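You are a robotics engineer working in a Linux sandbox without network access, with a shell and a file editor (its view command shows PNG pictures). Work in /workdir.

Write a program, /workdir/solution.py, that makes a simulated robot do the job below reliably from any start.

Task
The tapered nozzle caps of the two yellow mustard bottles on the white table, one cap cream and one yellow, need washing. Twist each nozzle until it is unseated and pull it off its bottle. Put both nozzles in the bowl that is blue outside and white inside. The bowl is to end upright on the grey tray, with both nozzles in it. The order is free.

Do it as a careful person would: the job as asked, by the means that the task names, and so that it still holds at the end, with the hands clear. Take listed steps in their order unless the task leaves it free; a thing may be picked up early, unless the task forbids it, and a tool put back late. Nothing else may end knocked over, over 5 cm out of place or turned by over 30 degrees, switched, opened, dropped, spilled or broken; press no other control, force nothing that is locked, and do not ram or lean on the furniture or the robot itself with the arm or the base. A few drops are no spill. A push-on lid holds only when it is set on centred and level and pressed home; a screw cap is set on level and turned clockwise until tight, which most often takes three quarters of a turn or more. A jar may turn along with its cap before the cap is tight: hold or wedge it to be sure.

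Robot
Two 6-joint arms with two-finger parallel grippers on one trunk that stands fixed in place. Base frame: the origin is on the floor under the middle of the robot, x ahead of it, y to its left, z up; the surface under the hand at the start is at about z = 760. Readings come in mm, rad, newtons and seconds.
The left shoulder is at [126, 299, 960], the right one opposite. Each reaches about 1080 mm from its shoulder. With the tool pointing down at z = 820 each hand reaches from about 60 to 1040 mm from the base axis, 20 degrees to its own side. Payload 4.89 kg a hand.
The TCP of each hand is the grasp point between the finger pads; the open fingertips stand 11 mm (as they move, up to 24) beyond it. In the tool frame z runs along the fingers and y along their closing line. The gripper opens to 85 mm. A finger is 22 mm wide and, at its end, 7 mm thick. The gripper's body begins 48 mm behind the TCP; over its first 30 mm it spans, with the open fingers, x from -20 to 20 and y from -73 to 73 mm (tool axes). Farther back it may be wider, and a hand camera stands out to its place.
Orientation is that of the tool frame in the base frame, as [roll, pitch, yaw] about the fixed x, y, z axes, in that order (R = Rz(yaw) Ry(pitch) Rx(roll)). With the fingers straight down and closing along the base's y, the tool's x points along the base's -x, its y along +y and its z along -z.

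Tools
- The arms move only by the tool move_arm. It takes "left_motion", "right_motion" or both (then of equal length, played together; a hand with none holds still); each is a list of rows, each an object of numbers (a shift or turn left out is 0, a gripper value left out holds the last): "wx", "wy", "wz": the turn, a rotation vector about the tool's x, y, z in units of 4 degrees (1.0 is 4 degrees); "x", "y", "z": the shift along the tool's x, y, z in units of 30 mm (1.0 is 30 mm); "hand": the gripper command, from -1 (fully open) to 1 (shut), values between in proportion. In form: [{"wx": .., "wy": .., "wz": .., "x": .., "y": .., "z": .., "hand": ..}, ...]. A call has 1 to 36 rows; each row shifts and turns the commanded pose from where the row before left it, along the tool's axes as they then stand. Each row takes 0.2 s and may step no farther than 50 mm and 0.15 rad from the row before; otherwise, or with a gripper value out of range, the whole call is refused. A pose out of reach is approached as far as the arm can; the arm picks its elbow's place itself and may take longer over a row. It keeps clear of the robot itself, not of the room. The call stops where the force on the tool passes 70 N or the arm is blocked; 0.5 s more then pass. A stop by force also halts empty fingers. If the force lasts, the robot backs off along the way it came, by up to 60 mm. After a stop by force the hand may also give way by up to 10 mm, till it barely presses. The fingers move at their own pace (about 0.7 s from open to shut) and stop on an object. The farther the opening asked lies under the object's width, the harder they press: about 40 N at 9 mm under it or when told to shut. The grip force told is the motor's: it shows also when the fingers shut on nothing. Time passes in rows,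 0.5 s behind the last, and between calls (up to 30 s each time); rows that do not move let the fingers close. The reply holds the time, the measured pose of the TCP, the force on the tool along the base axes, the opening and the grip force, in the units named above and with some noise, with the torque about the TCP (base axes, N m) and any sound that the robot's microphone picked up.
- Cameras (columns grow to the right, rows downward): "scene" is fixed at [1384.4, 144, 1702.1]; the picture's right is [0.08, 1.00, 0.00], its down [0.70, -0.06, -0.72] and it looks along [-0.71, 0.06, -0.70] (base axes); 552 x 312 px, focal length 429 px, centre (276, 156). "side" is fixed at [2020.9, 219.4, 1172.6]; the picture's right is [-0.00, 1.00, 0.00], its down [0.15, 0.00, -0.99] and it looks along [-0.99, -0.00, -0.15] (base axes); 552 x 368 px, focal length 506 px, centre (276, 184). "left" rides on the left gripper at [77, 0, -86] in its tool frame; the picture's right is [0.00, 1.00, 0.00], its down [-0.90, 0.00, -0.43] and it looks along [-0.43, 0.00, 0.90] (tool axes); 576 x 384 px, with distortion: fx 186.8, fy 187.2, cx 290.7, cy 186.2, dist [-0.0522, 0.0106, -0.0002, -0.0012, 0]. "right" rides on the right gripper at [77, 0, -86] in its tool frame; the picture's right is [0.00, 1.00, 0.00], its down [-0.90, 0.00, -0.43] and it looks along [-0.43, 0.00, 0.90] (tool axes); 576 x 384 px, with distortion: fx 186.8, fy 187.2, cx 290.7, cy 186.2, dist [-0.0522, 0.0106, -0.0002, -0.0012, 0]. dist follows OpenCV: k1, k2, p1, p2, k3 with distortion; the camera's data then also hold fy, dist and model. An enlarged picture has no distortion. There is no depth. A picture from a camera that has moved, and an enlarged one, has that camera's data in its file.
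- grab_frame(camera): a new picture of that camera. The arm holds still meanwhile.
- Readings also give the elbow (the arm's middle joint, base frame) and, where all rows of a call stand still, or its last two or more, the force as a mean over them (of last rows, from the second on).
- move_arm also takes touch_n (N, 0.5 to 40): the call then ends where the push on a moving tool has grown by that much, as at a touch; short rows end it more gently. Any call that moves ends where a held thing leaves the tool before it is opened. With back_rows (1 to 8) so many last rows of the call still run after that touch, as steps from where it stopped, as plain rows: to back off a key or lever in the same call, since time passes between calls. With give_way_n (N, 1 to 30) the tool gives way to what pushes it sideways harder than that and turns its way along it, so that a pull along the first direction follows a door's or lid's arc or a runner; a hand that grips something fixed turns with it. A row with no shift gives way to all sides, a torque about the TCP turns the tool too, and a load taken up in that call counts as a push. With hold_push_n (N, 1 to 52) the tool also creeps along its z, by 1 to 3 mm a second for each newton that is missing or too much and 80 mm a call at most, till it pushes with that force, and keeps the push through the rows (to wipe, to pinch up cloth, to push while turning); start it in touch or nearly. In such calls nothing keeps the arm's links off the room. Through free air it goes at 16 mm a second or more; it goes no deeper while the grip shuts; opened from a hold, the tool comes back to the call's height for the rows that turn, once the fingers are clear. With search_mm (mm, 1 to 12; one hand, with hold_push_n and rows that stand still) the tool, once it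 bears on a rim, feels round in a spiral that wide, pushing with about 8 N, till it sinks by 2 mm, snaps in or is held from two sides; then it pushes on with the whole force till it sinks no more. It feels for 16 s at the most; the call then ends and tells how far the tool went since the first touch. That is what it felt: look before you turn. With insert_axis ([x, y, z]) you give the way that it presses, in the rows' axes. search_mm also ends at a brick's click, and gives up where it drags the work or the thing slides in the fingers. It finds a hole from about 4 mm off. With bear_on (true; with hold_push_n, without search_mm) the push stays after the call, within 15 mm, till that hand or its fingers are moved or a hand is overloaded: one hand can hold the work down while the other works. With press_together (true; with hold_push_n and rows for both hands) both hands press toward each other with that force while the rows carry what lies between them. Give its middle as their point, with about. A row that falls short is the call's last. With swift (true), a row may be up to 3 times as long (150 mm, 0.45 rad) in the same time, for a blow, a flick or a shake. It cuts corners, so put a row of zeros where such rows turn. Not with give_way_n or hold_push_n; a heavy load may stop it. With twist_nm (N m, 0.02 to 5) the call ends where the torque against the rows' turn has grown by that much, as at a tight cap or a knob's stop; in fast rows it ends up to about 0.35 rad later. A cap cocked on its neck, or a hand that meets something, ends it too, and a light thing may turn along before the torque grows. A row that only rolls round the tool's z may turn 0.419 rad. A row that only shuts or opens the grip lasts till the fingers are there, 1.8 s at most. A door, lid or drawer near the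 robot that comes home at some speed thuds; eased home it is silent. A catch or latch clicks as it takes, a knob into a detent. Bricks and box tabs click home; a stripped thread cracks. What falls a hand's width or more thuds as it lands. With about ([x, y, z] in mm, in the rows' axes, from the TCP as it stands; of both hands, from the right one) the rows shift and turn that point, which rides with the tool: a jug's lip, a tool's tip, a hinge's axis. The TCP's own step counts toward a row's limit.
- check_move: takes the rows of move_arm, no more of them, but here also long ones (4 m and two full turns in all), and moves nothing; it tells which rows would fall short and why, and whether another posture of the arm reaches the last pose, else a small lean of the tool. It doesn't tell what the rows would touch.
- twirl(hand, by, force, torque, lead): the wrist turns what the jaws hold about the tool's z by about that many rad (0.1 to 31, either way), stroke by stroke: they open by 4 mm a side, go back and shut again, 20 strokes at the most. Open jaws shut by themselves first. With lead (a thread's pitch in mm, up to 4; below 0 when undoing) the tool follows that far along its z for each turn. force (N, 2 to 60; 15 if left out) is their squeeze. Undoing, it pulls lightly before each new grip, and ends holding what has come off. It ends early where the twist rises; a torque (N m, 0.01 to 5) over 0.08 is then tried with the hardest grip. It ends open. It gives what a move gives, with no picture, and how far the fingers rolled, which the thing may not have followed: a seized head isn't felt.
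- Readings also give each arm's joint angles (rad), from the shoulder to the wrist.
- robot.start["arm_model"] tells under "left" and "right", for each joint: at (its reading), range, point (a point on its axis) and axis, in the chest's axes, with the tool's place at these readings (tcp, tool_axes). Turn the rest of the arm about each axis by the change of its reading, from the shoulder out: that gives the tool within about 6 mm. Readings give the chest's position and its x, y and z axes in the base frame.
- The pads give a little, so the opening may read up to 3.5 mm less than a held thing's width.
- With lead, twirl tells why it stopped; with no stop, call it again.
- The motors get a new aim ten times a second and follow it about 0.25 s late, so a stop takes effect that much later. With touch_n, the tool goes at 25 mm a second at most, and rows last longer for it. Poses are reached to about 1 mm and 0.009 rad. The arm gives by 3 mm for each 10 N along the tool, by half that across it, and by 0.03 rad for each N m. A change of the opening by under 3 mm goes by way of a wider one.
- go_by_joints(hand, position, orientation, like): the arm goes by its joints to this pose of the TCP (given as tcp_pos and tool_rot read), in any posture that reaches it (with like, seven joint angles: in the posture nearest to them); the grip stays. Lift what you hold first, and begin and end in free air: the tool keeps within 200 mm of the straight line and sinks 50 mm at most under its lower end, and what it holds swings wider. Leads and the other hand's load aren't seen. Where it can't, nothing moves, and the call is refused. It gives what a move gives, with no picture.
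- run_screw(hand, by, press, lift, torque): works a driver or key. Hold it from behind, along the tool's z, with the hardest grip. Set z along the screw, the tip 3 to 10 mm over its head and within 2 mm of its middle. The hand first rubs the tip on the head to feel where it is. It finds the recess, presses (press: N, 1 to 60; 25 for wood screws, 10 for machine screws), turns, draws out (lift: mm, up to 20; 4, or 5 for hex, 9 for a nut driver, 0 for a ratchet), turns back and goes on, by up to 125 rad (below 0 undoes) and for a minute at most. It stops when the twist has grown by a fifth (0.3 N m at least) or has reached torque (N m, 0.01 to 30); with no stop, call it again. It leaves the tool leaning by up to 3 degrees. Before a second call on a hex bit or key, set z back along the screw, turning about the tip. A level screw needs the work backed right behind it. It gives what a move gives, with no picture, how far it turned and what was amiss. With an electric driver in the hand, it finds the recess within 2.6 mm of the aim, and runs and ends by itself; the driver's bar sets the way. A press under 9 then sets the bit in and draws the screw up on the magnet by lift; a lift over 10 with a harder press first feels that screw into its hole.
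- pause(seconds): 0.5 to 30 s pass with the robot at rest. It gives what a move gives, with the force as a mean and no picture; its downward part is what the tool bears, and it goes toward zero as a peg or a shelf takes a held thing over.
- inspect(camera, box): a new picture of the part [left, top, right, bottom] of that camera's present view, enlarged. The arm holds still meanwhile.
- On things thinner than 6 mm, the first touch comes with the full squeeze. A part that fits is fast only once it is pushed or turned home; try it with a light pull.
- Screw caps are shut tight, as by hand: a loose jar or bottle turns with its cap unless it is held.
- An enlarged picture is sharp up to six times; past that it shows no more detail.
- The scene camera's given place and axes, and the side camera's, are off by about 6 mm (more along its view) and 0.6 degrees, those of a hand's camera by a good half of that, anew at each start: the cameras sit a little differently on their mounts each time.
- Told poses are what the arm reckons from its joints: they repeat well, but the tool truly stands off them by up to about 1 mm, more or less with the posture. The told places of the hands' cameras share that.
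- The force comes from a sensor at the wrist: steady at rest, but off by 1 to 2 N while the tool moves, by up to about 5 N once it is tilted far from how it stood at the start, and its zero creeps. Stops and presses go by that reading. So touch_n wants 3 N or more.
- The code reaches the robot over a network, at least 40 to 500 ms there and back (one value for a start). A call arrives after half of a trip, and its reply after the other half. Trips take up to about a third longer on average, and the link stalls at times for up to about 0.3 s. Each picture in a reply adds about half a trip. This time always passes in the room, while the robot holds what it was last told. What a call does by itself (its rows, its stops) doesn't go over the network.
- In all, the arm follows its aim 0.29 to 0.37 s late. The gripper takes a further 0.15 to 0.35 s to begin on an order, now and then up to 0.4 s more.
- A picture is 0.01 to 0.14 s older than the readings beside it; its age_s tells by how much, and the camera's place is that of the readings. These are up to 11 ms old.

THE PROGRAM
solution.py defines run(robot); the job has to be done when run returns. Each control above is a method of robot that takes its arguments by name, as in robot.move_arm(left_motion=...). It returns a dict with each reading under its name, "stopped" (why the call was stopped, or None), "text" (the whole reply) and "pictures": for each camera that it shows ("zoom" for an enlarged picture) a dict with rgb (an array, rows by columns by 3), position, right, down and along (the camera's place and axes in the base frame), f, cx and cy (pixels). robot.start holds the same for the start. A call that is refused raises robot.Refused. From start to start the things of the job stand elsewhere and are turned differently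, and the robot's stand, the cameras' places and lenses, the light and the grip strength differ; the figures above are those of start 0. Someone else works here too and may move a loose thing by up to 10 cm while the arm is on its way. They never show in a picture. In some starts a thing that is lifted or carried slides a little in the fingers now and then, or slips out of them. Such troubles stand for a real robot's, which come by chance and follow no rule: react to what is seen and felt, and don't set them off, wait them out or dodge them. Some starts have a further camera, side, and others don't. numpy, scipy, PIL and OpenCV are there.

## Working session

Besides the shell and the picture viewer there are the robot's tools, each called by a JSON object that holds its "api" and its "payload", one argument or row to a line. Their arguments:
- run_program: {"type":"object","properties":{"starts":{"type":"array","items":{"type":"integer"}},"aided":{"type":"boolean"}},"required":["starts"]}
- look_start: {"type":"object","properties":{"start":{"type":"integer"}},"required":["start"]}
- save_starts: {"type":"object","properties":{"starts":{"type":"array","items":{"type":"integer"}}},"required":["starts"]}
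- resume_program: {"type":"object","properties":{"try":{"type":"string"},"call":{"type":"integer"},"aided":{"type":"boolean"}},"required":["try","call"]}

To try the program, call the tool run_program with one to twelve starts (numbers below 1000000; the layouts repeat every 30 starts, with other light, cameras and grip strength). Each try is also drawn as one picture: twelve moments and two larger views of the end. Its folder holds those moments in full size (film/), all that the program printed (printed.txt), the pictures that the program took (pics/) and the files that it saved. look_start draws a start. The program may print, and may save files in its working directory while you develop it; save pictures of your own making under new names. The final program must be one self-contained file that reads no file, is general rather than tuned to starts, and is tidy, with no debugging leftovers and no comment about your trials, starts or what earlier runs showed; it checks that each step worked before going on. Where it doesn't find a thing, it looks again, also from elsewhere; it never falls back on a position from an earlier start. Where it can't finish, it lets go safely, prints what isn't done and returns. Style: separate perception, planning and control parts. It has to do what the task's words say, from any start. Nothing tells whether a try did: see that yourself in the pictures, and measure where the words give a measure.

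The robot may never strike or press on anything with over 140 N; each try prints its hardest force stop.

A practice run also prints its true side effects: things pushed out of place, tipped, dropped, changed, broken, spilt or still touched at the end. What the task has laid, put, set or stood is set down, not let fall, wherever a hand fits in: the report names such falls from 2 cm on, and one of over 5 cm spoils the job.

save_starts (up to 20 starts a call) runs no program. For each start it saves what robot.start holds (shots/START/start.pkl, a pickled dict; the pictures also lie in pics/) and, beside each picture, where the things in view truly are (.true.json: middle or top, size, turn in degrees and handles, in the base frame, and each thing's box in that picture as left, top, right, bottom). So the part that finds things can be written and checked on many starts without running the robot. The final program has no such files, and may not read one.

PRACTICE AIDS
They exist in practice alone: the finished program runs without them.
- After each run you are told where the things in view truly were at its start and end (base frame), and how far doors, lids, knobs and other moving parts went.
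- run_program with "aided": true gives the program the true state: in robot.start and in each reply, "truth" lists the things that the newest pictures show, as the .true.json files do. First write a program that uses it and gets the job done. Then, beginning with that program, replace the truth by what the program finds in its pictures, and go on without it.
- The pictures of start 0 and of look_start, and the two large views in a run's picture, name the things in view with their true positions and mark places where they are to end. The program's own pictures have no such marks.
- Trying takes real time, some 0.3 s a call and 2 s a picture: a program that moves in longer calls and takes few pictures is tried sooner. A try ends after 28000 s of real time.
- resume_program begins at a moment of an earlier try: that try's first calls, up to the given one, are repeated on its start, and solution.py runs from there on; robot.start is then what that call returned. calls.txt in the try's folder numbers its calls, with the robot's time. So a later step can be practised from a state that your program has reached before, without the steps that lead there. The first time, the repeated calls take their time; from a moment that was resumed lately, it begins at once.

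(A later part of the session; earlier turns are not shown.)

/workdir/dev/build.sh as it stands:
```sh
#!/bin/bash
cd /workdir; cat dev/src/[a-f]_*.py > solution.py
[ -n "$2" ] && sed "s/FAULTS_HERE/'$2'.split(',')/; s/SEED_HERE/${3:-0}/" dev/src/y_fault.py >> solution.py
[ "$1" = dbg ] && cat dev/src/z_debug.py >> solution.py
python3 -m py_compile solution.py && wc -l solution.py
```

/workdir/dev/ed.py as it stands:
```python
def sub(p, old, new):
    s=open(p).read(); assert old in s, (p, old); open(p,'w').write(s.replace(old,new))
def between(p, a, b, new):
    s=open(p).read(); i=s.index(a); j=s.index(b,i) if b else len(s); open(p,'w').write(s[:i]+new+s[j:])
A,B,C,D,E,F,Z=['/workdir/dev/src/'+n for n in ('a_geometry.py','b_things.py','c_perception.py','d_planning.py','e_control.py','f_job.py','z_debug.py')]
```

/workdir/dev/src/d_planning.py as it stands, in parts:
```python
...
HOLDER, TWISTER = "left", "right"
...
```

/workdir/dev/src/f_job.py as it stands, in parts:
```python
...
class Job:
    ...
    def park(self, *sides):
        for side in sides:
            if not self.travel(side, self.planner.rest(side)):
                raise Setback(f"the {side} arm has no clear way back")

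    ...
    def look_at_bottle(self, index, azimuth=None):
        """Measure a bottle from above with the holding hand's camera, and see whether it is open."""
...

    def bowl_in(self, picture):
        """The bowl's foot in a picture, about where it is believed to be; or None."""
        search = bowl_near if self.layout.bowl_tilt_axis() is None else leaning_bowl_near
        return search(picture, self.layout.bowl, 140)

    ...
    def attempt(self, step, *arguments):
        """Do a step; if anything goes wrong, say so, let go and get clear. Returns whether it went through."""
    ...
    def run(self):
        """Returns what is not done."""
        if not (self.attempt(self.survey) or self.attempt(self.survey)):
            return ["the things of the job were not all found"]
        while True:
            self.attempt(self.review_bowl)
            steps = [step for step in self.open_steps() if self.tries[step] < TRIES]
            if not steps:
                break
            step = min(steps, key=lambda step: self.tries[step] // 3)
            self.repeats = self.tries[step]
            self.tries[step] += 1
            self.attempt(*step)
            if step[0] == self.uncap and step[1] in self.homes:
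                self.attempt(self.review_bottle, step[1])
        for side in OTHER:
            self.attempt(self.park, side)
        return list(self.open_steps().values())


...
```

```bash
cd /workdir; export OMP_NUM_THREADS=1 OPENBLAS_NUM_THREADS=1
cat > /tmp/p.py <<'E'
exec(open('/workdir/dev/ed.py').read())
sub(F,'''    def bowl_in(self, picture):
''','''    def measure_bottles(self):
        """Look at both bottles from near by, so that the arms know just what to keep clear of."""
        self.park(TWISTER)
        for index in (0, 1):
            self.look_at_bottle(index)

    def bowl_in(self, picture):
''')
sub(F,'''            return ["the things of the job were not all found"]
''','''            return ["the things of the job were not all found"]
        self.attempt(self.measure_bottles)
''')
E
python3 /tmp/p.py; dev/build.sh dbg; head -20 dev/ev.py
```

```text
1923 solution.py
import sys, json, glob, pickle, time
for f in ('a_geometry','b_things','c_perception'): exec(open(f'dev/src/{f}.py').read())
np.set_printoptions(precision=0,suppress=True,linewidth=160)
what=sys.argv[1]; cams=sys.argv[2].split(',')
for s in range(int(sys.argv[3]),int(sys.argv[4])):
    d=pickle.load(open(f'shots/{s}/start.pkl','rb'))
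    th={t['name']:t for f in glob.glob(f'shots/{s}/pics/*.true.json') for t in json.load(open(f))['things']}
    line=f'{s:2d}'; t0=time.time()
    for cam in cams:
        p=Picture(d['pictures'][cam]); line+=f' |{cam[:2]}'
        if 'b' in what:
            for b in find_bottles(p):
                t=min((th[n] for n in ('honey mustard bottle','mustard bottle')),key=lambda t:flat_distance(t['centre'],b.foot))
                line+=f" {t['name'][0]} {flat_distance(t['centre'],b.foot):3.0f}mm {math.degrees(wrap(b.yaw-rad(t['yaw']),math.pi)):3.0f}d;"
        if 'w' in what:
            r=find_bowl(p); line+=' bowl '+(f"{flat_distance(th['cereal bowl']['centre'],r):3.0f}" if r is not None else '---')
        if 't' in what:
            r=find_tray(p); t=th['object tray']; line+=' tray '+(f"{flat_distance(t['centre'],r.middle):3.0f} {math.degrees(wrap(r.yaw-rad(t['yaw']),math.pi)):3.0f}d" if r else '--------')
    print(line,f'{time.time()-t0:.1f}s')
```

{"api": "run_program", "payload": {
  "starts": [134,139,144,145,146,147,148,149],
  "aided": true
}}

```text
start 134: the program ran to its end; ended at 355 s after 209 calls; force stops 0; side effects: none; picture: runs/020_start134/film.png
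truly, at the start (base frame, mm): honey mustard bottle middle [580.0, 541.0, 840.0], turned -51.0 degrees; nozzle cap middle [580.0, 541.0, 929.0], turned -51.0 degrees; bowl top [637.0, 364.0, 768.0], turned -62.0 degrees; mustard bottle middle [962.0, 395.0, 843.0], turned 90.0 degrees; nozzle cap middle [962.0, 395.0, 932.0], turned 90.0 degrees; cereal bowl middle [637.0, 364.0, 794.0], turned -62.0 degrees; object tray middle [650.0, -110.0, 771.0], turned 0.0 degrees
truly, at the end (base frame, mm): honey mustard bottle middle [580.0, 541.0, 840.0], turned -52.0 degrees; nozzle cap middle [664.0, -93.0, 793.0], turned 19.0 degrees; bowl top [645.0, -99.0, 772.0], turned -63.0 degrees; mustard bottle middle [966.0, 393.0, 843.0], turned 91.0 degrees; nozzle cap middle [630.0, -99.0, 789.0], turned 149.0 degrees; cereal bowl middle [645.0, -99.0, 798.0], turned -63.0 degrees; object tray middle [650.0, -110.0, 771.0], turned 0.0 degrees; kitchen scale tare button middle [734.0, -415.0, 779.0], slid to -0.0 (shut 0.0, open 2.0)
truly, parts that move: kitchen scale tare button slides from 0 (shut) to 2 (open) mm: -0 at the start, -0 to -0 on the way, -0 at the end; scale power button slides from 0 (shut) to 2 (open) mm: -0 at the start, -0 to -0 on the way, -0 at the end
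[#209] Done: both caps lie in the bowl, and the bowl stands on the tray.

start 139: the program ran to its end; ended at 424 s after 241 calls; force stops 0; side effects: none; picture: runs/020_start139/film.png
truly, at the start (base frame, mm): honey mustard bottle middle [530.0, 712.0, 840.0], turned 33.0 degrees; nozzle cap middle [530.0, 712.0, 929.0], turned 33.0 degrees; bowl top [487.0, 215.0, 768.0], turned -63.0 degrees; mustard bottle middle [912.0, 340.0, 843.0], turned 90.0 degrees; nozzle cap middle [912.0, 340.0, 932.0], turned 90.0 degrees; cereal bowl middle [487.0, 215.0, 794.0], turned -63.0 degrees; object tray middle [600.0, -166.0, 771.0], turned 0.0 degrees
truly, at the end (base frame, mm): honey mustard bottle middle [530.0, 711.0, 840.0], turned 34.0 degrees; nozzle cap middle [618.0, -169.0, 792.0], turned 114.0 degrees; bowl top [600.0, -173.0, 772.0], turned -81.0 degrees; mustard bottle middle [905.0, 335.0, 843.0], turned 92.0 degrees; nozzle cap middle [584.0, -177.0, 792.0], turned 167.0 degrees; cereal bowl middle [600.0, -173.0, 798.0], turned -81.0 degrees; object tray middle [600.0, -166.0, 771.0], turned 0.0 degrees; kitchen scale tare button middle [684.0, -471.0, 779.0], slid to -0.0 (shut 0.0, open 2.0)
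truly, parts that move: kitchen scale tare button slides from 0 (shut) to 2 (open) mm: -0 at the start, -0 to -0 on the way, -0 at the end; scale power button slides from 0 (shut) to 2 (open) mm: -0 at the start, -0 to -0 on the way, -0 at the end
[#23] Setback in move_bowl: the bowl is no longer where it was seen
[#156] Setback in uncap: the bottle slid in the fingers
[#241] Done: both caps lie in the bowl, and the bowl stands on the tray.

start 144: the program ran to its end; ended at 295 s after 179 calls; force stops 0; side effects: none; picture: runs/020_start144/film.png
truly, at the start (base frame, mm): honey mustard bottle middle [558.0, 323.0, 840.0], turned 29.0 degrees; nozzle cap middle [558.0, 323.0, 929.0], turned 29.0 degrees; bowl top [497.0, 8.0, 768.0], turned -100.0 degrees; mustard bottle middle [912.0, 271.0, 843.0], turned 90.0 degrees; nozzle cap middle [912.0, 271.0, 932.0], turned 90.0 degrees; cereal bowl middle [497.0, 8.0, 794.0], turned -100.0 degrees; object tray middle [600.0, -235.0, 771.0], turned 0.0 degrees
truly, at the end (base frame, mm): honey mustard bottle middle [561.0, 323.0, 840.0], turned 32.0 degrees; nozzle cap middle [587.0, -252.0, 789.0], turned 103.0 degrees; bowl top [602.0, -250.0, 772.0], turned -96.0 degrees; mustard bottle middle [908.0, 271.0, 843.0], turned 92.0 degrees; nozzle cap middle [622.0, -249.0, 793.0], turned 178.0 degrees; cereal bowl middle [602.0, -250.0, 798.0], turned -96.0 degrees; object tray middle [600.0, -235.0, 771.0], turned 0.0 degrees; kitchen scale tare button middle [684.0, -540.0, 779.0], slid to -0.0 (shut 0.0, open 2.0)
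truly, parts that move: kitchen scale tare button slides from 0 (shut) to 2 (open) mm: -0 at the start, -0 to -0 on the way, -0 at the end; scale power button slides from 0 (shut) to 2 (open) mm: -0 at the start, -0 to -0 on the way, -0 at the end
[#179] Done: both caps lie in the bowl, and the bowl stands on the tray.

start 145: the program ran to its end; ended at 289 s after 190 calls; force stops 0; side effects: none; picture: runs/020_start145/film.png
truly, at the start (base frame, mm): honey mustard bottle middle [539.0, 320.0, 840.0], turned -9.0 degrees; nozzle cap middle [539.0, 320.0, 929.0], turned -9.0 degrees; bowl top [548.0, 61.0, 768.0], turned 176.0 degrees; mustard bottle middle [912.0, 162.0, 843.0], turned 90.0 degrees; nozzle cap middle [912.0, 162.0, 932.0], turned 90.0 degrees; cereal bowl middle [548.0, 61.0, 794.0], turned 176.0 degrees; object tray middle [600.0, -343.0, 771.0], turned 0.0 degrees
truly, at the end (base frame, mm): honey mustard bottle middle [537.0, 321.0, 840.0], turned -9.0 degrees; nozzle cap middle [616.0, -356.0, 793.0], turned 57.0 degrees; bowl top [596.0, -352.0, 772.0], turned 173.0 degrees; mustard bottle middle [911.0, 165.0, 843.0], turned 93.0 degrees; nozzle cap middle [581.0, -353.0, 789.0], turned 170.0 degrees; cereal bowl middle [596.0, -352.0, 798.0], turned 173.0 degrees; object tray middle [600.0, -343.0, 771.0], turned 0.0 degrees; scale power button middle [658.0, -593.0, 770.0], slid to -0.0 (shut 0.0, open 2.0); kitchen scale tare button middle [684.0, -648.0, 779.0], slid to -0.0 (shut 0.0, open 2.0)
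truly, parts that move: scale power button slides from 0 (shut) to 2 (open) mm: -0 at the start, -0 to -0 on the way, -0 at the end; kitchen scale tare button slides from 0 (shut) to 2 (open) mm: -0 at the start, -0 to -0 on the way, -0 at the end
[#23] Setback in move_bowl: the bowl is no longer where it was seen
[#190] Done: both caps lie in the bowl, and the bowl stands on the tray.

start 146: the program ran to its end; ended at 315 s after 190 calls; force stops 0; side effects: none; picture: runs/020_start146/film.png
truly, at the start (base frame, mm): honey mustard bottle middle [483.0, 688.0, 840.0], turned -164.0 degrees; nozzle cap middle [483.0, 688.0, 929.0], turned -164.0 degrees; bowl top [584.0, 139.0, 768.0], turned -107.0 degrees; mustard bottle middle [912.0, 382.0, 843.0], turned 90.0 degrees; nozzle cap middle [912.0, 382.0, 932.0], turned 90.0 degrees; cereal bowl middle [584.0, 139.0, 794.0], turned -107.0 degrees; object tray middle [600.0, -124.0, 771.0], turned 0.0 degrees
truly, at the end (base frame, mm): honey mustard bottle middle [478.0, 687.0, 840.0], turned -167.0 degrees; nozzle cap middle [614.0, -121.0, 793.0], turned -71.0 degrees; bowl top [596.0, -130.0, 772.0], turned -105.0 degrees; mustard bottle middle [907.0, 385.0, 843.0], turned 93.0 degrees; nozzle cap middle [583.0, -139.0, 789.0], turned 179.0 degrees; cereal bowl middle [596.0, -130.0, 798.0], turned -105.0 degrees; object tray middle [600.0, -124.0, 771.0], turned 0.0 degrees; kitchen scale tare button middle [684.0, -429.0, 779.0], slid to -0.0 (shut 0.0, open 2.0)
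truly, parts that move: kitchen scale tare button slides from 0 (shut) to 2 (open) mm: -0 at the start, -0 to -0 on the way, -0 at the end; scale power button slides from 0 (shut) to 2 (open) mm: -0 at the start, -0 to -0 on the way, -0 at the end
[#190] Done: both caps lie in the bowl, and the bowl stands on the tray.

start 147: the program ran to its end; ended at 357 s after 199 calls; force stops 0; side effects: none; picture: runs/020_start147/film.png
truly, at the start (base frame, mm): honey mustard bottle middle [494.0, 697.0, 840.0], turned -168.0 degrees; nozzle cap middle [494.0, 697.0, 929.0], turned -168.0 degrees; bowl top [495.0, 308.0, 768.0], turned -64.0 degrees; mustard bottle middle [912.0, 376.0, 843.0], turned 90.0 degrees; nozzle cap middle [912.0, 376.0, 932.0], turned 90.0 degrees; cereal bowl middle [495.0, 308.0, 794.0], turned -64.0 degrees; object tray middle [543.0, -128.0, 771.0], turned -3.0 degrees
truly, at the end (base frame, mm): honey mustard bottle middle [496.0, 696.0, 840.0], turned -168.0 degrees; nozzle cap middle [558.0, -129.0, 793.0], turned -91.0 degrees; bowl top [539.0, -134.0, 772.0], turned -63.0 degrees; mustard bottle middle [912.0, 380.0, 843.0], turned 94.0 degrees; nozzle cap middle [524.0, -138.0, 789.0], turned -178.0 degrees; cereal bowl middle [539.0, -134.0, 798.0], turned -63.0 degrees; object tray middle [543.0, -128.0, 771.0], turned -3.0 degrees; kitchen scale tare button middle [684.0, -435.0, 779.0], slid to -0.0 (shut 0.0, open 2.0)
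truly, parts that move: kitchen scale tare button slides from 0 (shut) to 2 (open) mm: -0 at the start, -0 to -0 on the way, -0 at the end; scale power button slides from 0 (shut) to 2 (open) mm: -0 at the start, -0 to -0 on the way, -0 at the end
[#199] Done: both caps lie in the bowl, and the bowl stands on the tray.

start 148: the program ran to its end; ended at 355 s after 198 calls; force stops 0; side effects: none; picture: runs/020_start148/film.png
truly, at the start (base frame, mm): honey mustard bottle middle [495.0, 546.0, 840.0], turned 88.0 degrees; nozzle cap middle [495.0, 546.0, 929.0], turned 88.0 degrees; bowl top [486.0, 227.0, 768.0], turned 127.0 degrees; mustard bottle middle [912.0, 233.0, 843.0], turned 90.0 degrees; nozzle cap middle [912.0, 233.0, 932.0], turned 90.0 degrees; cereal bowl middle [486.0, 227.0, 794.0], turned 127.0 degrees; object tray middle [600.0, -272.0, 771.0], turned 0.0 degrees
truly, at the end (base frame, mm): honey mustard bottle middle [495.0, 545.0, 840.0], turned 91.0 degrees; nozzle cap middle [623.0, -280.0, 795.0], turned 153.0 degrees; bowl top [599.0, -279.0, 772.0], turned 131.0 degrees; mustard bottle middle [911.0, 236.0, 843.0], turned 92.0 degrees; nozzle cap middle [585.0, -280.0, 789.0], turned 167.0 degrees; cereal bowl middle [599.0, -279.0, 798.0], turned 131.0 degrees; object tray middle [600.0, -272.0, 771.0], turned 0.0 degrees; kitchen scale tare button middle [684.0, -577.0, 779.0], slid to -0.0 (shut 0.0, open 2.0)
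truly, parts that move: kitchen scale tare button slides from 0 (shut) to 2 (open) mm: -0 at the start, -0 to -0 on the way, -0 at the end; scale power button slides from 0 (shut) to 2 (open) mm: -0 at the start, -0 to -0 on the way, -0 at the end
[#21] Setback in move_bowl: the bowl is no longer where it was seen
[#198] Done: both caps lie in the bowl, and the bowl stands on the tray.

start 149: the program ran to its end; ended at 312 s after 190 calls; force stops 0; side effects: none; picture: runs/020_start149/film.png
truly, at the start (base frame, mm): honey mustard bottle middle [542.0, 574.0, 840.0], turned -148.0 degrees; nozzle cap middle [542.0, 574.0, 929.0], turned -148.0 degrees; bowl top [528.0, 356.0, 768.0], turned 160.0 degrees; mustard bottle middle [962.0, 393.0, 843.0], turned 90.0 degrees; nozzle cap middle [962.0, 393.0, 932.0], turned 90.0 degrees; cereal bowl middle [528.0, 356.0, 794.0], turned 160.0 degrees; object tray middle [650.0, -113.0, 771.0], turned 0.0 degrees
truly, at the end (base frame, mm): honey mustard bottle middle [541.0, 574.0, 840.0], turned -150.0 degrees; nozzle cap middle [670.0, -113.0, 794.0], turned -78.0 degrees; bowl top [650.0, -119.0, 772.0], turned 140.0 degrees; mustard bottle middle [961.0, 393.0, 843.0], turned 91.0 degrees; nozzle cap middle [635.0, -124.0, 789.0], turned 149.0 degrees; cereal bowl middle [650.0, -119.0, 798.0], turned 140.0 degrees; object tray middle [650.0, -113.0, 771.0], turned 0.0 degrees; kitchen scale tare button middle [734.0, -418.0, 779.0], slid to -0.0 (shut 0.0, open 2.0)
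truly, parts that move: kitchen scale tare button slides from 0 (shut) to 2 (open) mm: -0 at the start, -0 to -0 on the way, -0 at the end; scale power button slides from 0 (shut) to 2 (open) mm: -0 at the start, -0 to -0 on the way, -0 at the end
[#190] Done: both caps lie in the bowl, and the bowl stands on the tray.
```

```bash
cd /workdir && export OMP_NUM_THREADS=1 OPENBLAS_NUM_THREADS=1 && dev/build.sh && wc -l solution.py && awk 'length>120' solution.py | head && ls runs | tail -12 && timeout 500 python3 dev/ev.py w scene 0 30 2>&1 | tail -35
```

```text
1866 solution.py
1866 solution.py
016_start143
017_start134
018_start134
019_start134
020_start134
020_start139
020_start144
020_start145
020_start146
020_start147
020_start148
020_start149
 0 |sc bowl   6 0.1s
 1 |sc bowl  16 0.1s
 2 |sc bowl  20 0.1s
 3 |sc bowl  14 0.1s
 4 |sc bowl  14 0.1s
 5 |sc bowl  16 0.1s
 6 |sc bowl  15 0.1s
 7 |sc bowl  13 0.1s
 8 |sc bowl  18 0.1s
 9 |sc bowl  12 0.1s
10 |sc bowl  19 0.1s
11 |sc bowl  18 0.1s
12 |sc bowl  15 0.1s
13 |sc bowl  19 0.1s
14 |sc bowl  13 0.1s
15 |sc bowl  21 0.1s
16 |sc bowl  12 0.1s
17 |sc bowl  16 0.1s
18 |sc bowl  13 0.1s
19 |sc bowl  12 0.1s
20 |sc bowl   4 0.1s
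21 |sc bowl  18 0.1s
22 |sc bowl   2 0.1s
23 |sc bowl   4 0.1s
24 |sc bowl  27 0.1s
25 |sc bowl   5 0.1s
26 |sc bowl  11 0.1s
27 |sc bowl  28 0.1s
28 |sc bowl  14 0.1s
29 |sc bowl  35 0.1s
```

```bash
cd /workdir && for s in 139 145 148; do echo == $s; cat runs/020_start$s/printed.txt | head -30; grep -n -i "bowl" runs/020_start$s/log.txt | cut -c1-220 | head -24; done
```

```text
== 139
[#23] Setback in move_bowl: the bowl is no longer where it was seen
[#156] Setback in uncap: the bottle slid in the fingers
[#241] Done: both caps lie in the bowl, and the bowl stands on the tray.
4:      est bowl [490.8 201.7 761. ]
15:#11  look_at_tray<review_bowl grab_frame {'camera': 'right'}
19:#12  glance_at_bottles<move_bowl grab_frame {'camera': 'scene'}
21:#16 32.7 travel<look_at_bowl move_arm R 12  [468.2, 189.7, 1056.3] F [-0.6, -0.7, -1.7] T [0.13, -0.14, -0.02] w 85.2 0.1 
22:#17  look_at_bowl<take_bowl grab_frame {'camera': 'right'}
23:      est bowl [487.1 213.9 761. ]
24:#18 35.0 take_bowl<move_bowl move_arm R 1 -0.2941176470588236 [468.1, 189.5, 1056.1] F [-0.1, -0.5, -1.7] T [0.11, -0.07, -0.02] w 55.2 0.1 
25:#20 37.4 travel<take_bowl move_arm R 6  [536.5, 129.5, 900.2] F [-0.3, 1.1, -0.4] T [-0.15, -0.01, 0.01] w 55.2 0.0 
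26:#21  confirm_bowl<take_bowl grab_frame {'camera': 'right'}
27:      est bowl [487.  211.9 761. ]
28:#22 39.5 take_bowl<move_bowl move_arm R 3  [530.0, 138.3, 862.2] F [-0.1, 0.6, -0.4] T [-0.05, 0.0, 0.02] w 55.2 0.1 
30:#23  confirm_bowl<take_bowl grab_frame {'camera': 'right'}
31:      est bowl [547.  279.4 761. ]
32:>>> Setback in move_bowl: the bowl is no longer where it was seen
35:#27  look_at_tray<review_bowl grab_frame {'camera': 'right'}
39:#28  glance_at_bottles<move_bowl grab_frame {'camera': 'scene'}
41:#32 54.9 travel<look_at_bowl move_arm L 8  [521.1, 283.9, 1055.3] F [0.4, 0.3, 0.3] T [-0.02, 0.07, 0.0] w 85.2 0.0 
42:#33  look_at_bowl<take_bowl grab_frame {'camera': 'left'}
43:      est bowl [539.2 284.  761. ]
44:#34 57.2 take_bowl<move_bowl move_arm L 1 -0.2941176470588236 [521.2, 284.1, 1055.3] F [-0.1, 0.5, -0.2] T [-0.04, -0.03, 0.0] w 55.2 0.1 
45:#36 59.5 travel<take_bowl move_arm L 6  [521.7, 187.3, 898.8] F [0.0, -0.1, 0.3] T [-0.02, -0.02, 0.01] w 55.2 0.0 
46:#37  confirm_bowl<take_bowl grab_frame {'camera': 'left'}
47:      est bowl [541.6 285.6 761. ]
48:#38 61.7 take_bowl<move_bowl move_arm L 3  [526.4, 201.4, 861.4] F [0.3, -0.8, 0.1] T [0.11, 0.03, 0.04] w 55.2 0.0 
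== 145
[#23] Setback in move_bowl: the bowl is no longer where it was seen
[#190] Done: both caps lie in the bowl, and the bowl stands on the tray.
4:      est bowl [548.5  60.6 761. ]
15:#11  look_at_tray<review_bowl grab_frame {'camera': 'right'}
19:#12  glance_at_bottles<move_bowl grab_frame {'camera': 'scene'}
21:#16 21.0 travel<look_at_bowl move_arm R 12  [531.6, 40.3, 1055.3] F [1.0, 1.5, -0.1] T [-0.18, 0.15, 0.0] w 85.2 0.1 
22:#17  look_at_bowl<take_bowl grab_frame {'camera': 'right'}
23:      est bowl [546.9  55.9 761. ]
24:#18 22.8 take_bowl<move_bowl move_arm R 1 -0.2941176470588236 [531.5, 40.1, 1056.0] F [0.6, 1.4, -0.7] T [-0.16, 0.08, -0.01] w 55.2 0.1 
25:#20 24.8 travel<take_bowl move_arm R 6  [471.5, 118.4, 899.6] F [-0.7, 0.0, -0.1] T [0.03, -0.1, 0.02] w 55.2 0.0 
26:#21  confirm_bowl<take_bowl grab_frame {'camera': 'right'}
27:      est bowl [548.9  56.  761. ]
28:#22 26.3 take_bowl<move_bowl move_arm R 3  [483.8, 111.2, 861.9] F [-0.4, -0.2, 0.2] T [0.07, -0.03, 0.02] w 55.2 0.0 
30:#23  confirm_bowl<take_bowl grab_frame {'camera': 'right'}
31:      est bowl [560.6 129.9 761. ]
32:>>> Setback in move_bowl: the bowl is no longer where it was seen
35:#27  look_at_tray<review_bowl grab_frame {'camera': 'right'}
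39:#28  glance_at_bottles<move_bowl grab_frame {'camera': 'scene'}
40:#30 38.5 travel<look_at_bowl move_arm R 15  [543.9, 109.4, 1055.8] F [0.1, 0.7, -0.2] T [-0.06, 0.02, 0.0] w 55.2 0.0 
41:#31  look_at_bowl<take_bowl grab_frame {'camera': 'right'}
42:      est bowl [558.9 128.3 761. ]
43:#33 40.7 travel<take_bowl move_arm R 6  [484.0, 191.6, 900.0] F [-0.9, 0.3, 0.1] T [-0.01, -0.11, 0.02] w 55.2 0.0 
44:#34  confirm_bowl<take_bowl grab_frame {'camera': 'right'}
45:      est bowl [559.1 130.6 761. ]
46:#35 42.2 take_bowl<move_bowl move_arm R 3  [493.6, 185.1, 861.9] F [-0.6, -0.2, 0.4] T [0.07, -0.06, 0.02] w 55.2 0.1 
47:#36  confirm_bowl<take_bowl grab_frame {'camera': 'right'}
== 148
[#21] Setback in move_bowl: the bowl is no longer where it was seen
[#198] Done: both caps lie in the bowl, and the bowl stands on the tray.
4:      est bowl [488.9 230.  761. ]
15:#11  look_at_tray<review_bowl grab_frame {'camera': 'right'}
19:#12  glance_at_bottles<move_bowl grab_frame {'camera': 'scene'}
21:#16 29.9 travel<look_at_bowl move_arm R 15  [467.3, 218.2, 1055.7] F [0.5, -0.7, 0.0] T [0.14, 0.06, 0.0] w 85.2 0.1 
22:#17  look_at_bowl<take_bowl grab_frame {'camera': 'right'}
23:      est bowl [487.2 228.3 761. ]
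24:#18 32.1 take_bowl<move_bowl move_arm R 1 -0.2941176470588236 [467.6, 217.7, 1056.0] F [0.2, -0.2, 0.3] T [0.03, 0.04, -0.01] w 55.2 0.1 
25:#20 34.6 travel<take_bowl move_arm R 6  [536.8, 143.6, 899.7] F [-0.1, 0.1, -0.1] T [0.01, 0.01, -0.03] w 55.2 0.0 
27:#21  confirm_bowl<take_bowl grab_frame {'camera': 'right'}
29:      est bowl [537.2 185.9 761. ]
30:>>> Setback in move_bowl: the bowl is no longer where it was seen
34:#25  look_at_tray<review_bowl grab_frame {'camera': 'right'}
38:#26  glance_at_bottles<move_bowl grab_frame {'camera': 'scene'}
39:#28 48.0 travel<look_at_bowl move_arm R 14  [515.4, 174.1, 1056.2] F [0.2, 0.1, 0.0] T [0.01, 0.01, -0.05] w 55.2 0.1 
40:#29  look_at_bowl<take_bowl grab_frame {'camera': 'right'}
41:      est bowl [553.8 170.5 761. ]
42:#31 50.9 travel<take_bowl move_arm R 5  [479.2, 234.5, 900.3] F [0.2, 1.0, 0.3] T [-0.09, 0.05, -0.07] w 55.2 0.1 
43:#32  confirm_bowl<take_bowl grab_frame {'camera': 'right'}
44:      est bowl [553.8 173.5 761. ]
45:#33 53.1 take_bowl<move_bowl move_arm R 3  [488.6, 229.8, 861.9] F [0.3, 0.9, 0.7] T [-0.09, 0.06, -0.05] w 55.2 0.0 
46:#34  confirm_bowl<take_bowl grab_frame {'camera': 'right'}
47:      est bowl [552.3 173.5 761. ]
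48:#35 56.5 take_bowl<move_bowl move_arm R 9  [499.0, 219.9, 819.5] F [-0.2, 0.7, 0.5] T [-0.04, -0.05, -0.02] w 55.2 0.1 
49:#36 58.6 take_bowl<move_bowl move_arm R 1 1.0 [498.9, 219.5, 819.6] F [-0.2, -1.4, 1.6] T [-0.05, -0.06, -0.16] w 10.8 40.6 
```

```bash
cd /workdir && grep -n -i -E "open\(|truth|debug|log\.txt|pickle|fault" solution.py | head; cp solution.py dev/v_021.py; md5sum solution.py
```

```text
1376:        return min(found, key=lambda bottle: flat_distance(bottle.foot, known.foot), default=None)
22c87f202bb617e2aeedf78fc7a45db6  solution.py
```

{"api": "run_program", "payload": {
  "starts": [150,151,152,153,154,155,156,157,158,159,160,161]
}}

```text
start 150: the program ran to its end; ended at 305 s after 187 calls; force stops 0; side effects: none; picture: runs/021_start150/film.png
truly, at the start (base frame, mm): honey mustard bottle middle [609.0, 627.0, 840.0], turned 102.0 degrees; nozzle cap middle [609.0, 627.0, 929.0], turned 102.0 degrees; bowl top [515.0, 203.0, 768.0], turned -94.0 degrees; mustard bottle middle [912.0, 320.0, 843.0], turned 90.0 degrees; nozzle cap middle [912.0, 320.0, 932.0], turned 90.0 degrees; cereal bowl middle [515.0, 203.0, 794.0], turned -94.0 degrees; object tray middle [600.0, -185.0, 771.0], turned 0.0 degrees
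truly, at the end (base frame, mm): honey mustard bottle middle [608.0, 627.0, 840.0], turned 104.0 degrees; nozzle cap middle [618.0, -177.0, 793.0], turned 169.0 degrees; bowl top [599.0, -181.0, 772.0], turned -95.0 degrees; mustard bottle middle [907.0, 318.0, 843.0], turned 93.0 degrees; nozzle cap middle [583.0, -181.0, 789.0], turned 177.0 degrees; cereal bowl middle [599.0, -181.0, 798.0], turned -95.0 degrees; object tray middle [600.0, -185.0, 771.0], turned 0.0 degrees; kitchen scale tare button middle [684.0, -490.0, 779.0], slid to -0.0 (shut 0.0, open 2.0)
truly, parts that move: kitchen scale tare button slides from 0 (shut) to 2 (open) mm: -0 at the start, -0 to -0 on the way, -0 at the end; scale power button slides from 0 (shut) to 2 (open) mm: -0 at the start, -0 to -0 on the way, -0 at the end
Done: both caps lie in the bowl, and the bowl stands on the tray.

start 151: the program ran to its end; ended at 273 s after 191 calls; force stops 0; side effects: none; picture: runs/021_start151/film.png
truly, at the start (base frame, mm): honey mustard bottle middle [473.0, 309.0, 840.0], turned 23.0 degrees; nozzle cap middle [473.0, 309.0, 929.0], turned 23.0 degrees; bowl top [457.0, 61.0, 768.0], turned -174.0 degrees; mustard bottle middle [838.0, 246.0, 843.0], turned 90.0 degrees; nozzle cap middle [838.0, 246.0, 932.0], turned 90.0 degrees; cereal bowl middle [457.0, 61.0, 794.0], turned -174.0 degrees; object tray middle [526.0, -260.0, 771.0], turned 0.0 degrees; marker board middle [831.0, 239.0, 761.0], turned -2.0 degrees
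truly, at the end (base frame, mm): honey mustard bottle middle [472.0, 308.0, 840.0], turned 23.0 degrees; nozzle cap middle [508.0, -275.0, 792.0], turned 89.0 degrees; bowl top [526.0, -271.0, 772.0], turned -173.0 degrees; mustard bottle middle [837.0, 247.0, 843.0], turned 91.0 degrees; nozzle cap middle [547.0, -274.0, 794.0], turned 174.0 degrees; cereal bowl middle [526.0, -271.0, 798.0], turned -173.0 degrees; object tray middle [526.0, -260.0, 771.0], turned 0.0 degrees; kitchen scale tare button middle [610.0, -565.0, 779.0], slid to -0.0 (shut 0.0, open 2.0); kitchen scale middle [696.0, -510.0, 769.0], turned -90.0 degrees
truly, parts that move: kitchen scale tare button slides from 0 (shut) to 2 (open) mm: -0 at the start, -0 to -0 on the way, -0 at the end; scale power button slides from 0 (shut) to 2 (open) mm: -0 at the start, -0 to -0 on the way, -0 at the end
Setback in uncap: the bottle is no longer where it was seen
Done: both caps lie in the bowl, and the bowl stands on the tray.

start 152: the program ran to its end; ended at 339 s after 187 calls; force stops 0; side effects: none; picture: runs/021_start152/film.png
truly, at the start (base frame, mm): honey mustard bottle middle [591.0, 546.0, 840.0], turned 58.0 degrees; nozzle cap middle [591.0, 546.0, 929.0], turned 58.0 degrees; bowl top [516.0, 149.0, 768.0], turned -93.0 degrees; mustard bottle middle [912.0, 260.0, 843.0], turned 90.0 degrees; nozzle cap middle [912.0, 260.0, 932.0], turned 90.0 degrees; cereal bowl middle [516.0, 149.0, 794.0], turned -93.0 degrees; object tray middle [499.0, -346.0, 771.0], turned 90.0 degrees
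truly, at the end (base frame, mm): honey mustard bottle middle [592.0, 544.0, 840.0], turned 58.0 degrees; nozzle cap middle [519.0, -357.0, 794.0], turned 114.0 degrees; bowl top [498.0, -352.0, 772.0], turned -94.0 degrees; mustard bottle middle [904.0, 260.0, 843.0], turned 90.0 degrees; nozzle cap middle [484.0, -351.0, 789.0], turned 161.0 degrees; cereal bowl middle [498.0, -352.0, 798.0], turned -94.0 degrees; object tray middle [499.0, -346.0, 771.0], turned 90.0 degrees; kitchen scale tare button middle [684.0, -551.0, 779.0], slid to -0.0 (shut 0.0, open 2.0)
truly, parts that move: kitchen scale tare button slides from 0 (shut) to 2 (open) mm: -0 at the start, -0 to -0 on the way, -0 at the end
Done: both caps lie in the bowl, and the bowl stands on the tray.

start 153: the program ran to its end; ended at 292 s after 186 calls; force stops 0; side effects: none; picture: runs/021_start153/film.png
truly, at the start (base frame, mm): honey mustard bottle middle [659.0, 361.0, 840.0], turned 77.0 degrees; nozzle cap middle [659.0, 361.0, 929.0], turned 77.0 degrees; bowl top [526.0, 180.0, 768.0], turned 54.0 degrees; mustard bottle middle [962.0, 330.0, 843.0], turned 90.0 degrees; nozzle cap middle [962.0, 330.0, 932.0], turned 90.0 degrees; cereal bowl middle [526.0, 180.0, 794.0], turned 54.0 degrees; object tray middle [643.0, -183.0, 771.0], turned -178.0 degrees
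truly, at the end (base frame, mm): honey mustard bottle middle [657.0, 359.0, 840.0], turned 78.0 degrees; nozzle cap middle [622.0, -185.0, 789.0], turned 151.0 degrees; bowl top [637.0, -182.0, 772.0], turned 55.0 degrees; mustard bottle middle [961.0, 334.0, 843.0], turned 92.0 degrees; nozzle cap middle [658.0, -181.0, 795.0], turned 138.0 degrees; cereal bowl middle [637.0, -182.0, 798.0], turned 55.0 degrees; object tray middle [643.0, -183.0, 771.0], turned -178.0 degrees; kitchen scale tare button middle [734.0, -481.0, 779.0], slid to -0.0 (shut 0.0, open 2.0)
truly, parts that move: kitchen scale tare button slides from 0 (shut) to 2 (open) mm: -0 at the start, -0 to -0 on the way, -0 at the end; scale power button slides from 0 (shut) to 2 (open) mm: -0 at the start, -0 to -0 on the way, -0 at the end
Done: both caps lie in the bowl, and the bowl stands on the tray.

start 154: the program ran to its end; ended at 398 s after 238 calls; force stops 0; side effects: none; picture: runs/021_start154/film.png
truly, at the start (base frame, mm): honey mustard bottle middle [404.0, 675.0, 840.0], turned 116.0 degrees; nozzle cap middle [404.0, 675.0, 929.0], turned 116.0 degrees; bowl top [436.0, 391.0, 768.0], turned -52.0 degrees; mustard bottle middle [862.0, 442.0, 843.0], turned 90.0 degrees; nozzle cap middle [862.0, 442.0, 932.0], turned 90.0 degrees; cereal bowl middle [436.0, 391.0, 794.0], turned -52.0 degrees; object tray middle [550.0, -63.0, 771.0], turned 0.0 degrees
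truly, at the end (base frame, mm): honey mustard bottle middle [404.0, 672.0, 840.0], turned 113.0 degrees; nozzle cap middle [564.0, -47.0, 794.0], turned -159.0 degrees; bowl top [545.0, -57.0, 772.0], turned -49.0 degrees; mustard bottle middle [859.0, 444.0, 843.0], turned 91.0 degrees; nozzle cap middle [533.0, -61.0, 789.0], turned 179.0 degrees; cereal bowl middle [545.0, -57.0, 798.0], turned -49.0 degrees; object tray middle [550.0, -63.0, 771.0], turned 0.0 degrees; kitchen scale tare button middle [634.0, -368.0, 779.0], slid to -0.0 (shut 0.0, open 2.0)
truly, parts that move: kitchen scale tare button slides from 0 (shut) to 2 (open) mm: -0 at the start, -0 to -0 on the way, -0 at the end; scale power button slides from 0 (shut) to 2 (open) mm: -0 at the start, -0 to -0 on the way, -0 at the end
Setback in move_bowl: the bowl is no longer where it was seen
Setback in move_bowl: the bowl slid in the fingers
Done: both caps lie in the bowl, and the bowl stands on the tray.

start 155: the program ran to its end; ended at 285 s after 177 calls; force stops 0; side effects: none; picture: runs/021_start155/film.png
truly, at the start (base frame, mm): honey mustard bottle middle [585.0, 573.0, 840.0], turned 178.0 degrees; nozzle cap middle [585.0, 573.0, 929.0], turned 178.0 degrees; bowl top [530.0, -7.0, 768.0], turned 80.0 degrees; mustard bottle middle [912.0, 229.0, 843.0], turned 90.0 degrees; nozzle cap middle [912.0, 229.0, 932.0], turned 90.0 degrees; cereal bowl middle [530.0, -7.0, 794.0], turned 80.0 degrees; object tray middle [600.0, -276.0, 771.0], turned 0.0 degrees
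truly, at the end (base frame, mm): honey mustard bottle middle [584.0, 572.0, 840.0], turned 178.0 degrees; nozzle cap middle [614.0, -276.0, 792.0], turned -121.0 degrees; bowl top [596.0, -276.0, 772.0], turned 81.0 degrees; mustard bottle middle [911.0, 229.0, 843.0], turned 91.0 degrees; nozzle cap middle [579.0, -275.0, 791.0], turned 175.0 degrees; cereal bowl middle [596.0, -276.0, 798.0], turned 81.0 degrees; object tray middle [600.0, -276.0, 771.0], turned 0.0 degrees; kitchen scale tare button middle [684.0, -581.0, 779.0], slid to -0.0 (shut 0.0, open 2.0)
truly, parts that move: scale power button slides from 0 (shut) to 2 (open) mm: -0 at the start, -0 to -0 on the way, -0 at the end; kitchen scale tare button slides from 0 (shut) to 2 (open) mm: -0 at the start, -0 to -0 on the way, -0 at the end
Done: both caps lie in the bowl, and the bowl stands on the tray.

start 156: the program ran to its end; ended at 320 s after 193 calls; force stops 0; side effects: none; picture: runs/021_start156/film.png
truly, at the start (base frame, mm): honey mustard bottle middle [525.0, 444.0, 840.0], turned -8.0 degrees; nozzle cap middle [525.0, 444.0, 929.0], turned -8.0 degrees; bowl top [483.0, 176.0, 768.0], turned -116.0 degrees; mustard bottle middle [912.0, 241.0, 843.0], turned 90.0 degrees; nozzle cap middle [912.0, 241.0, 932.0], turned 90.0 degrees; cereal bowl middle [483.0, 176.0, 794.0], turned -116.0 degrees; object tray middle [600.0, -264.0, 771.0], turned 0.0 degrees
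truly, at the end (base frame, mm): honey mustard bottle middle [527.0, 444.0, 840.0], turned -11.0 degrees; nozzle cap middle [617.0, -261.0, 793.0], turned -107.0 degrees; bowl top [598.0, -262.0, 772.0], turned -116.0 degrees; mustard bottle middle [907.0, 244.0, 843.0], turned 93.0 degrees; nozzle cap middle [582.0, -263.0, 792.0], turned 178.0 degrees; cereal bowl middle [598.0, -262.0, 798.0], turned -116.0 degrees; object tray middle [600.0, -264.0, 771.0], turned 0.0 degrees; kitchen scale tare button middle [684.0, -569.0, 779.0], slid to -0.0 (shut 0.0, open 2.0)
truly, parts that move: kitchen scale tare button slides from 0 (shut) to 2 (open) mm: -0 at the start, -0 to -0 on the way, -0 at the end; scale power button slides from 0 (shut) to 2 (open) mm: -0 at the start, -0 to -0 on the way, -0 at the end
Done: both caps lie in the bowl, and the bowl stands on the tray.

start 157: the program ran to its end; ended at 332 s after 193 calls; force stops 0; side effects: none; picture: runs/021_start157/film.png
truly, at the start (base frame, mm): honey mustard bottle middle [471.0, 363.0, 840.0], turned 23.0 degrees; nozzle cap middle [471.0, 363.0, 929.0], turned 23.0 degrees; bowl top [503.0, 48.0, 768.0], turned -76.0 degrees; mustard bottle middle [843.0, 196.0, 843.0], turned 90.0 degrees; nozzle cap middle [843.0, 196.0, 932.0], turned 90.0 degrees; cereal bowl middle [503.0, 48.0, 794.0], turned -76.0 degrees; object tray middle [532.0, -310.0, 771.0], turned 0.0 degrees
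truly, at the end (base frame, mm): honey mustard bottle middle [474.0, 362.0, 840.0], turned 27.0 degrees; nozzle cap middle [549.0, -312.0, 792.0], turned 96.0 degrees; bowl top [531.0, -310.0, 772.0], turned -78.0 degrees; mustard bottle middle [842.0, 199.0, 843.0], turned 90.0 degrees; nozzle cap middle [514.0, -310.0, 792.0], turned 168.0 degrees; cereal bowl middle [531.0, -310.0, 798.0], turned -78.0 degrees; object tray middle [532.0, -310.0, 771.0], turned 0.0 degrees; kitchen scale tare button middle [616.0, -615.0, 779.0], slid to -0.0 (shut 0.0, open 2.0); kitchen scale middle [702.0, -560.0, 769.0], turned -90.0 degrees
truly, parts that move: kitchen scale tare button slides from 0 (shut) to 2 (open) mm: -0 at the start, -0 to -0 on the way, -0 at the end; scale power button slides from 0 (shut) to 2 (open) mm: -0 at the start, -0 to -0 on the way, -0 at the end
Setback in uncap: the bottle is no longer where it was seen
Done: both caps lie in the bowl, and the bowl stands on the tray.

start 158: the program ran to its end; ended at 360 s after 211 calls; force stops 0; side effects: none; picture: runs/021_start158/film.png
truly, at the start (base frame, mm): honey mustard bottle middle [504.0, 535.0, 840.0], turned 74.0 degrees; nozzle cap middle [504.0, 535.0, 929.0], turned 74.0 degrees; bowl top [545.0, 28.0, 768.0], turned -24.0 degrees; mustard bottle middle [927.0, 196.0, 843.0], turned 90.0 degrees; nozzle cap middle [927.0, 196.0, 932.0], turned 90.0 degrees; cereal bowl middle [545.0, 28.0, 794.0], turned -24.0 degrees; object tray middle [615.0, -310.0, 771.0], turned 0.0 degrees
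truly, at the end (base frame, mm): honey mustard bottle middle [507.0, 536.0, 840.0], turned 72.0 degrees; nozzle cap middle [629.0, -308.0, 794.0], turned 129.0 degrees; bowl top [609.0, -308.0, 772.0], turned -30.0 degrees; mustard bottle middle [924.0, 197.0, 843.0], turned 92.0 degrees; nozzle cap middle [590.0, -305.0, 793.0], turned 170.0 degrees; cereal bowl middle [609.0, -308.0, 798.0], turned -30.0 degrees; object tray middle [615.0, -310.0, 771.0], turned 0.0 degrees; kitchen scale tare button middle [699.0, -615.0, 779.0], slid to -0.0 (shut 0.0, open 2.0)
truly, parts that move: kitchen scale tare button slides from 0 (shut) to 2 (open) mm: -0 at the start, -0 to -0 on the way, -0 at the end; scale power button slides from 0 (shut) to 2 (open) mm: -0 at the start, -0 to -0 on the way, -0 at the end
Setback in uncap: the bottle slid in the fingers
Done: both caps lie in the bowl, and the bowl stands on the tray.

start 159: the program ran to its end; ended at 349 s after 212 calls; force stops 0; side effects: none; picture: runs/021_start159/film.png
truly, at the start (base frame, mm): honey mustard bottle middle [534.0, 797.0, 840.0], turned -150.0 degrees; nozzle cap middle [534.0, 797.0, 929.0], turned -150.0 degrees; bowl top [480.0, 430.0, 768.0], turned 91.0 degrees; mustard bottle middle [912.0, 432.0, 843.0], turned 90.0 degrees; nozzle cap middle [912.0, 432.0, 932.0], turned 90.0 degrees; cereal bowl middle [480.0, 430.0, 794.0], turned 91.0 degrees; object tray middle [600.0, -73.0, 771.0], turned 0.0 degrees
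truly, at the end (base frame, mm): honey mustard bottle middle [535.0, 796.0, 840.0], turned -151.0 degrees; nozzle cap middle [618.0, -64.0, 794.0], turned -70.0 degrees; bowl top [596.0, -70.0, 772.0], turned 89.0 degrees; mustard bottle middle [912.0, 432.0, 843.0], turned 91.0 degrees; nozzle cap middle [582.0, -76.0, 789.0], turned 176.0 degrees; cereal bowl middle [596.0, -70.0, 798.0], turned 89.0 degrees; object tray middle [600.0, -73.0, 771.0], turned 0.0 degrees; kitchen scale tare button middle [684.0, -378.0, 779.0], slid to -0.0 (shut 0.0, open 2.0)
truly, parts that move: kitchen scale tare button slides from 0 (shut) to 2 (open) mm: -0 at the start, -0 to -0 on the way, -0 at the end; scale power button slides from 0 (shut) to 2 (open) mm: -0 at the start, -0 to -0 on the way, -0 at the end
Setback in move_bowl: the bowl is no longer where it was seen
Done: both caps lie in the bowl, and the bowl stands on the tray.

start 160: the program ran to its end; ended at 302 s after 183 calls; force stops 0; side effects: none; picture: runs/021_start160/film.png
truly, at the start (base frame, mm): honey mustard bottle middle [541.0, 608.0, 840.0], turned 112.0 degrees; nozzle cap middle [541.0, 608.0, 929.0], turned 112.0 degrees; bowl top [559.0, 143.0, 768.0], turned -65.0 degrees; mustard bottle middle [912.0, 388.0, 843.0], turned 90.0 degrees; nozzle cap middle [912.0, 388.0, 932.0], turned 90.0 degrees; cereal bowl middle [559.0, 143.0, 794.0], turned -65.0 degrees; object tray middle [600.0, -118.0, 771.0], turned 0.0 degrees
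truly, at the end (base frame, mm): honey mustard bottle middle [539.0, 608.0, 840.0], turned 109.0 degrees; nozzle cap middle [626.0, -118.0, 796.0], turned -168.0 degrees; bowl top [601.0, -127.0, 772.0], turned -61.0 degrees; mustard bottle middle [908.0, 383.0, 843.0], turned 92.0 degrees; nozzle cap middle [592.0, -130.0, 789.0], turned 180.0 degrees; cereal bowl middle [601.0, -127.0, 798.0], turned -61.0 degrees; object tray middle [600.0, -118.0, 771.0], turned 0.0 degrees; kitchen scale tare button middle [684.0, -423.0, 779.0], slid to -0.0 (shut 0.0, open 2.0)
truly, parts that move: kitchen scale tare button slides from 0 (shut) to 2 (open) mm: -0 at the start, -0 to -0 on the way, -0 at the end; scale power button slides from 0 (shut) to 2 (open) mm: -0 at the start, -0 to -0 on the way, -0 at the end
Done: both caps lie in the bowl, and the bowl stands on the tray.

start 161: the program ran to its end; ended at 412 s after 223 calls; force stops 0; side effects: none; picture: runs/021_start161/film.png
truly, at the start (base frame, mm): honey mustard bottle middle [487.0, 559.0, 840.0], turned 19.0 degrees; nozzle cap middle [487.0, 559.0, 929.0], turned 19.0 degrees; bowl top [578.0, 366.0, 768.0], turned -117.0 degrees; mustard bottle middle [912.0, 358.0, 843.0], turned 90.0 degrees; nozzle cap middle [912.0, 358.0, 932.0], turned 90.0 degrees; cereal bowl middle [578.0, 366.0, 794.0], turned -117.0 degrees; object tray middle [555.0, -150.0, 771.0], turned 1.0 degrees
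truly, at the end (base frame, mm): honey mustard bottle middle [488.0, 557.0, 840.0], turned 41.0 degrees; nozzle cap middle [584.0, -159.0, 794.0], turned 29.0 degrees; bowl top [563.0, -160.0, 772.0], turned -118.0 degrees; mustard bottle middle [909.0, 359.0, 843.0], turned 92.0 degrees; nozzle cap middle [547.0, -163.0, 789.0], turned 178.0 degrees; cereal bowl middle [563.0, -160.0, 798.0], turned -118.0 degrees; object tray middle [555.0, -150.0, 771.0], turned 1.0 degrees; kitchen scale tare button middle [684.0, -453.0, 779.0], slid to -0.0 (shut 0.0, open 2.0)
truly, parts that move: kitchen scale tare button slides from 0 (shut) to 2 (open) mm: -0 at the start, -0 to -0 on the way, -0 at the end; scale power button slides from 0 (shut) to 2 (open) mm: -0 at the start, -0 to -0 on the way, -0 at the end
Setback in uncap: the bottle slid in the fingers
Done: both caps lie in the bowl, and the bowl stands on the tray.
```

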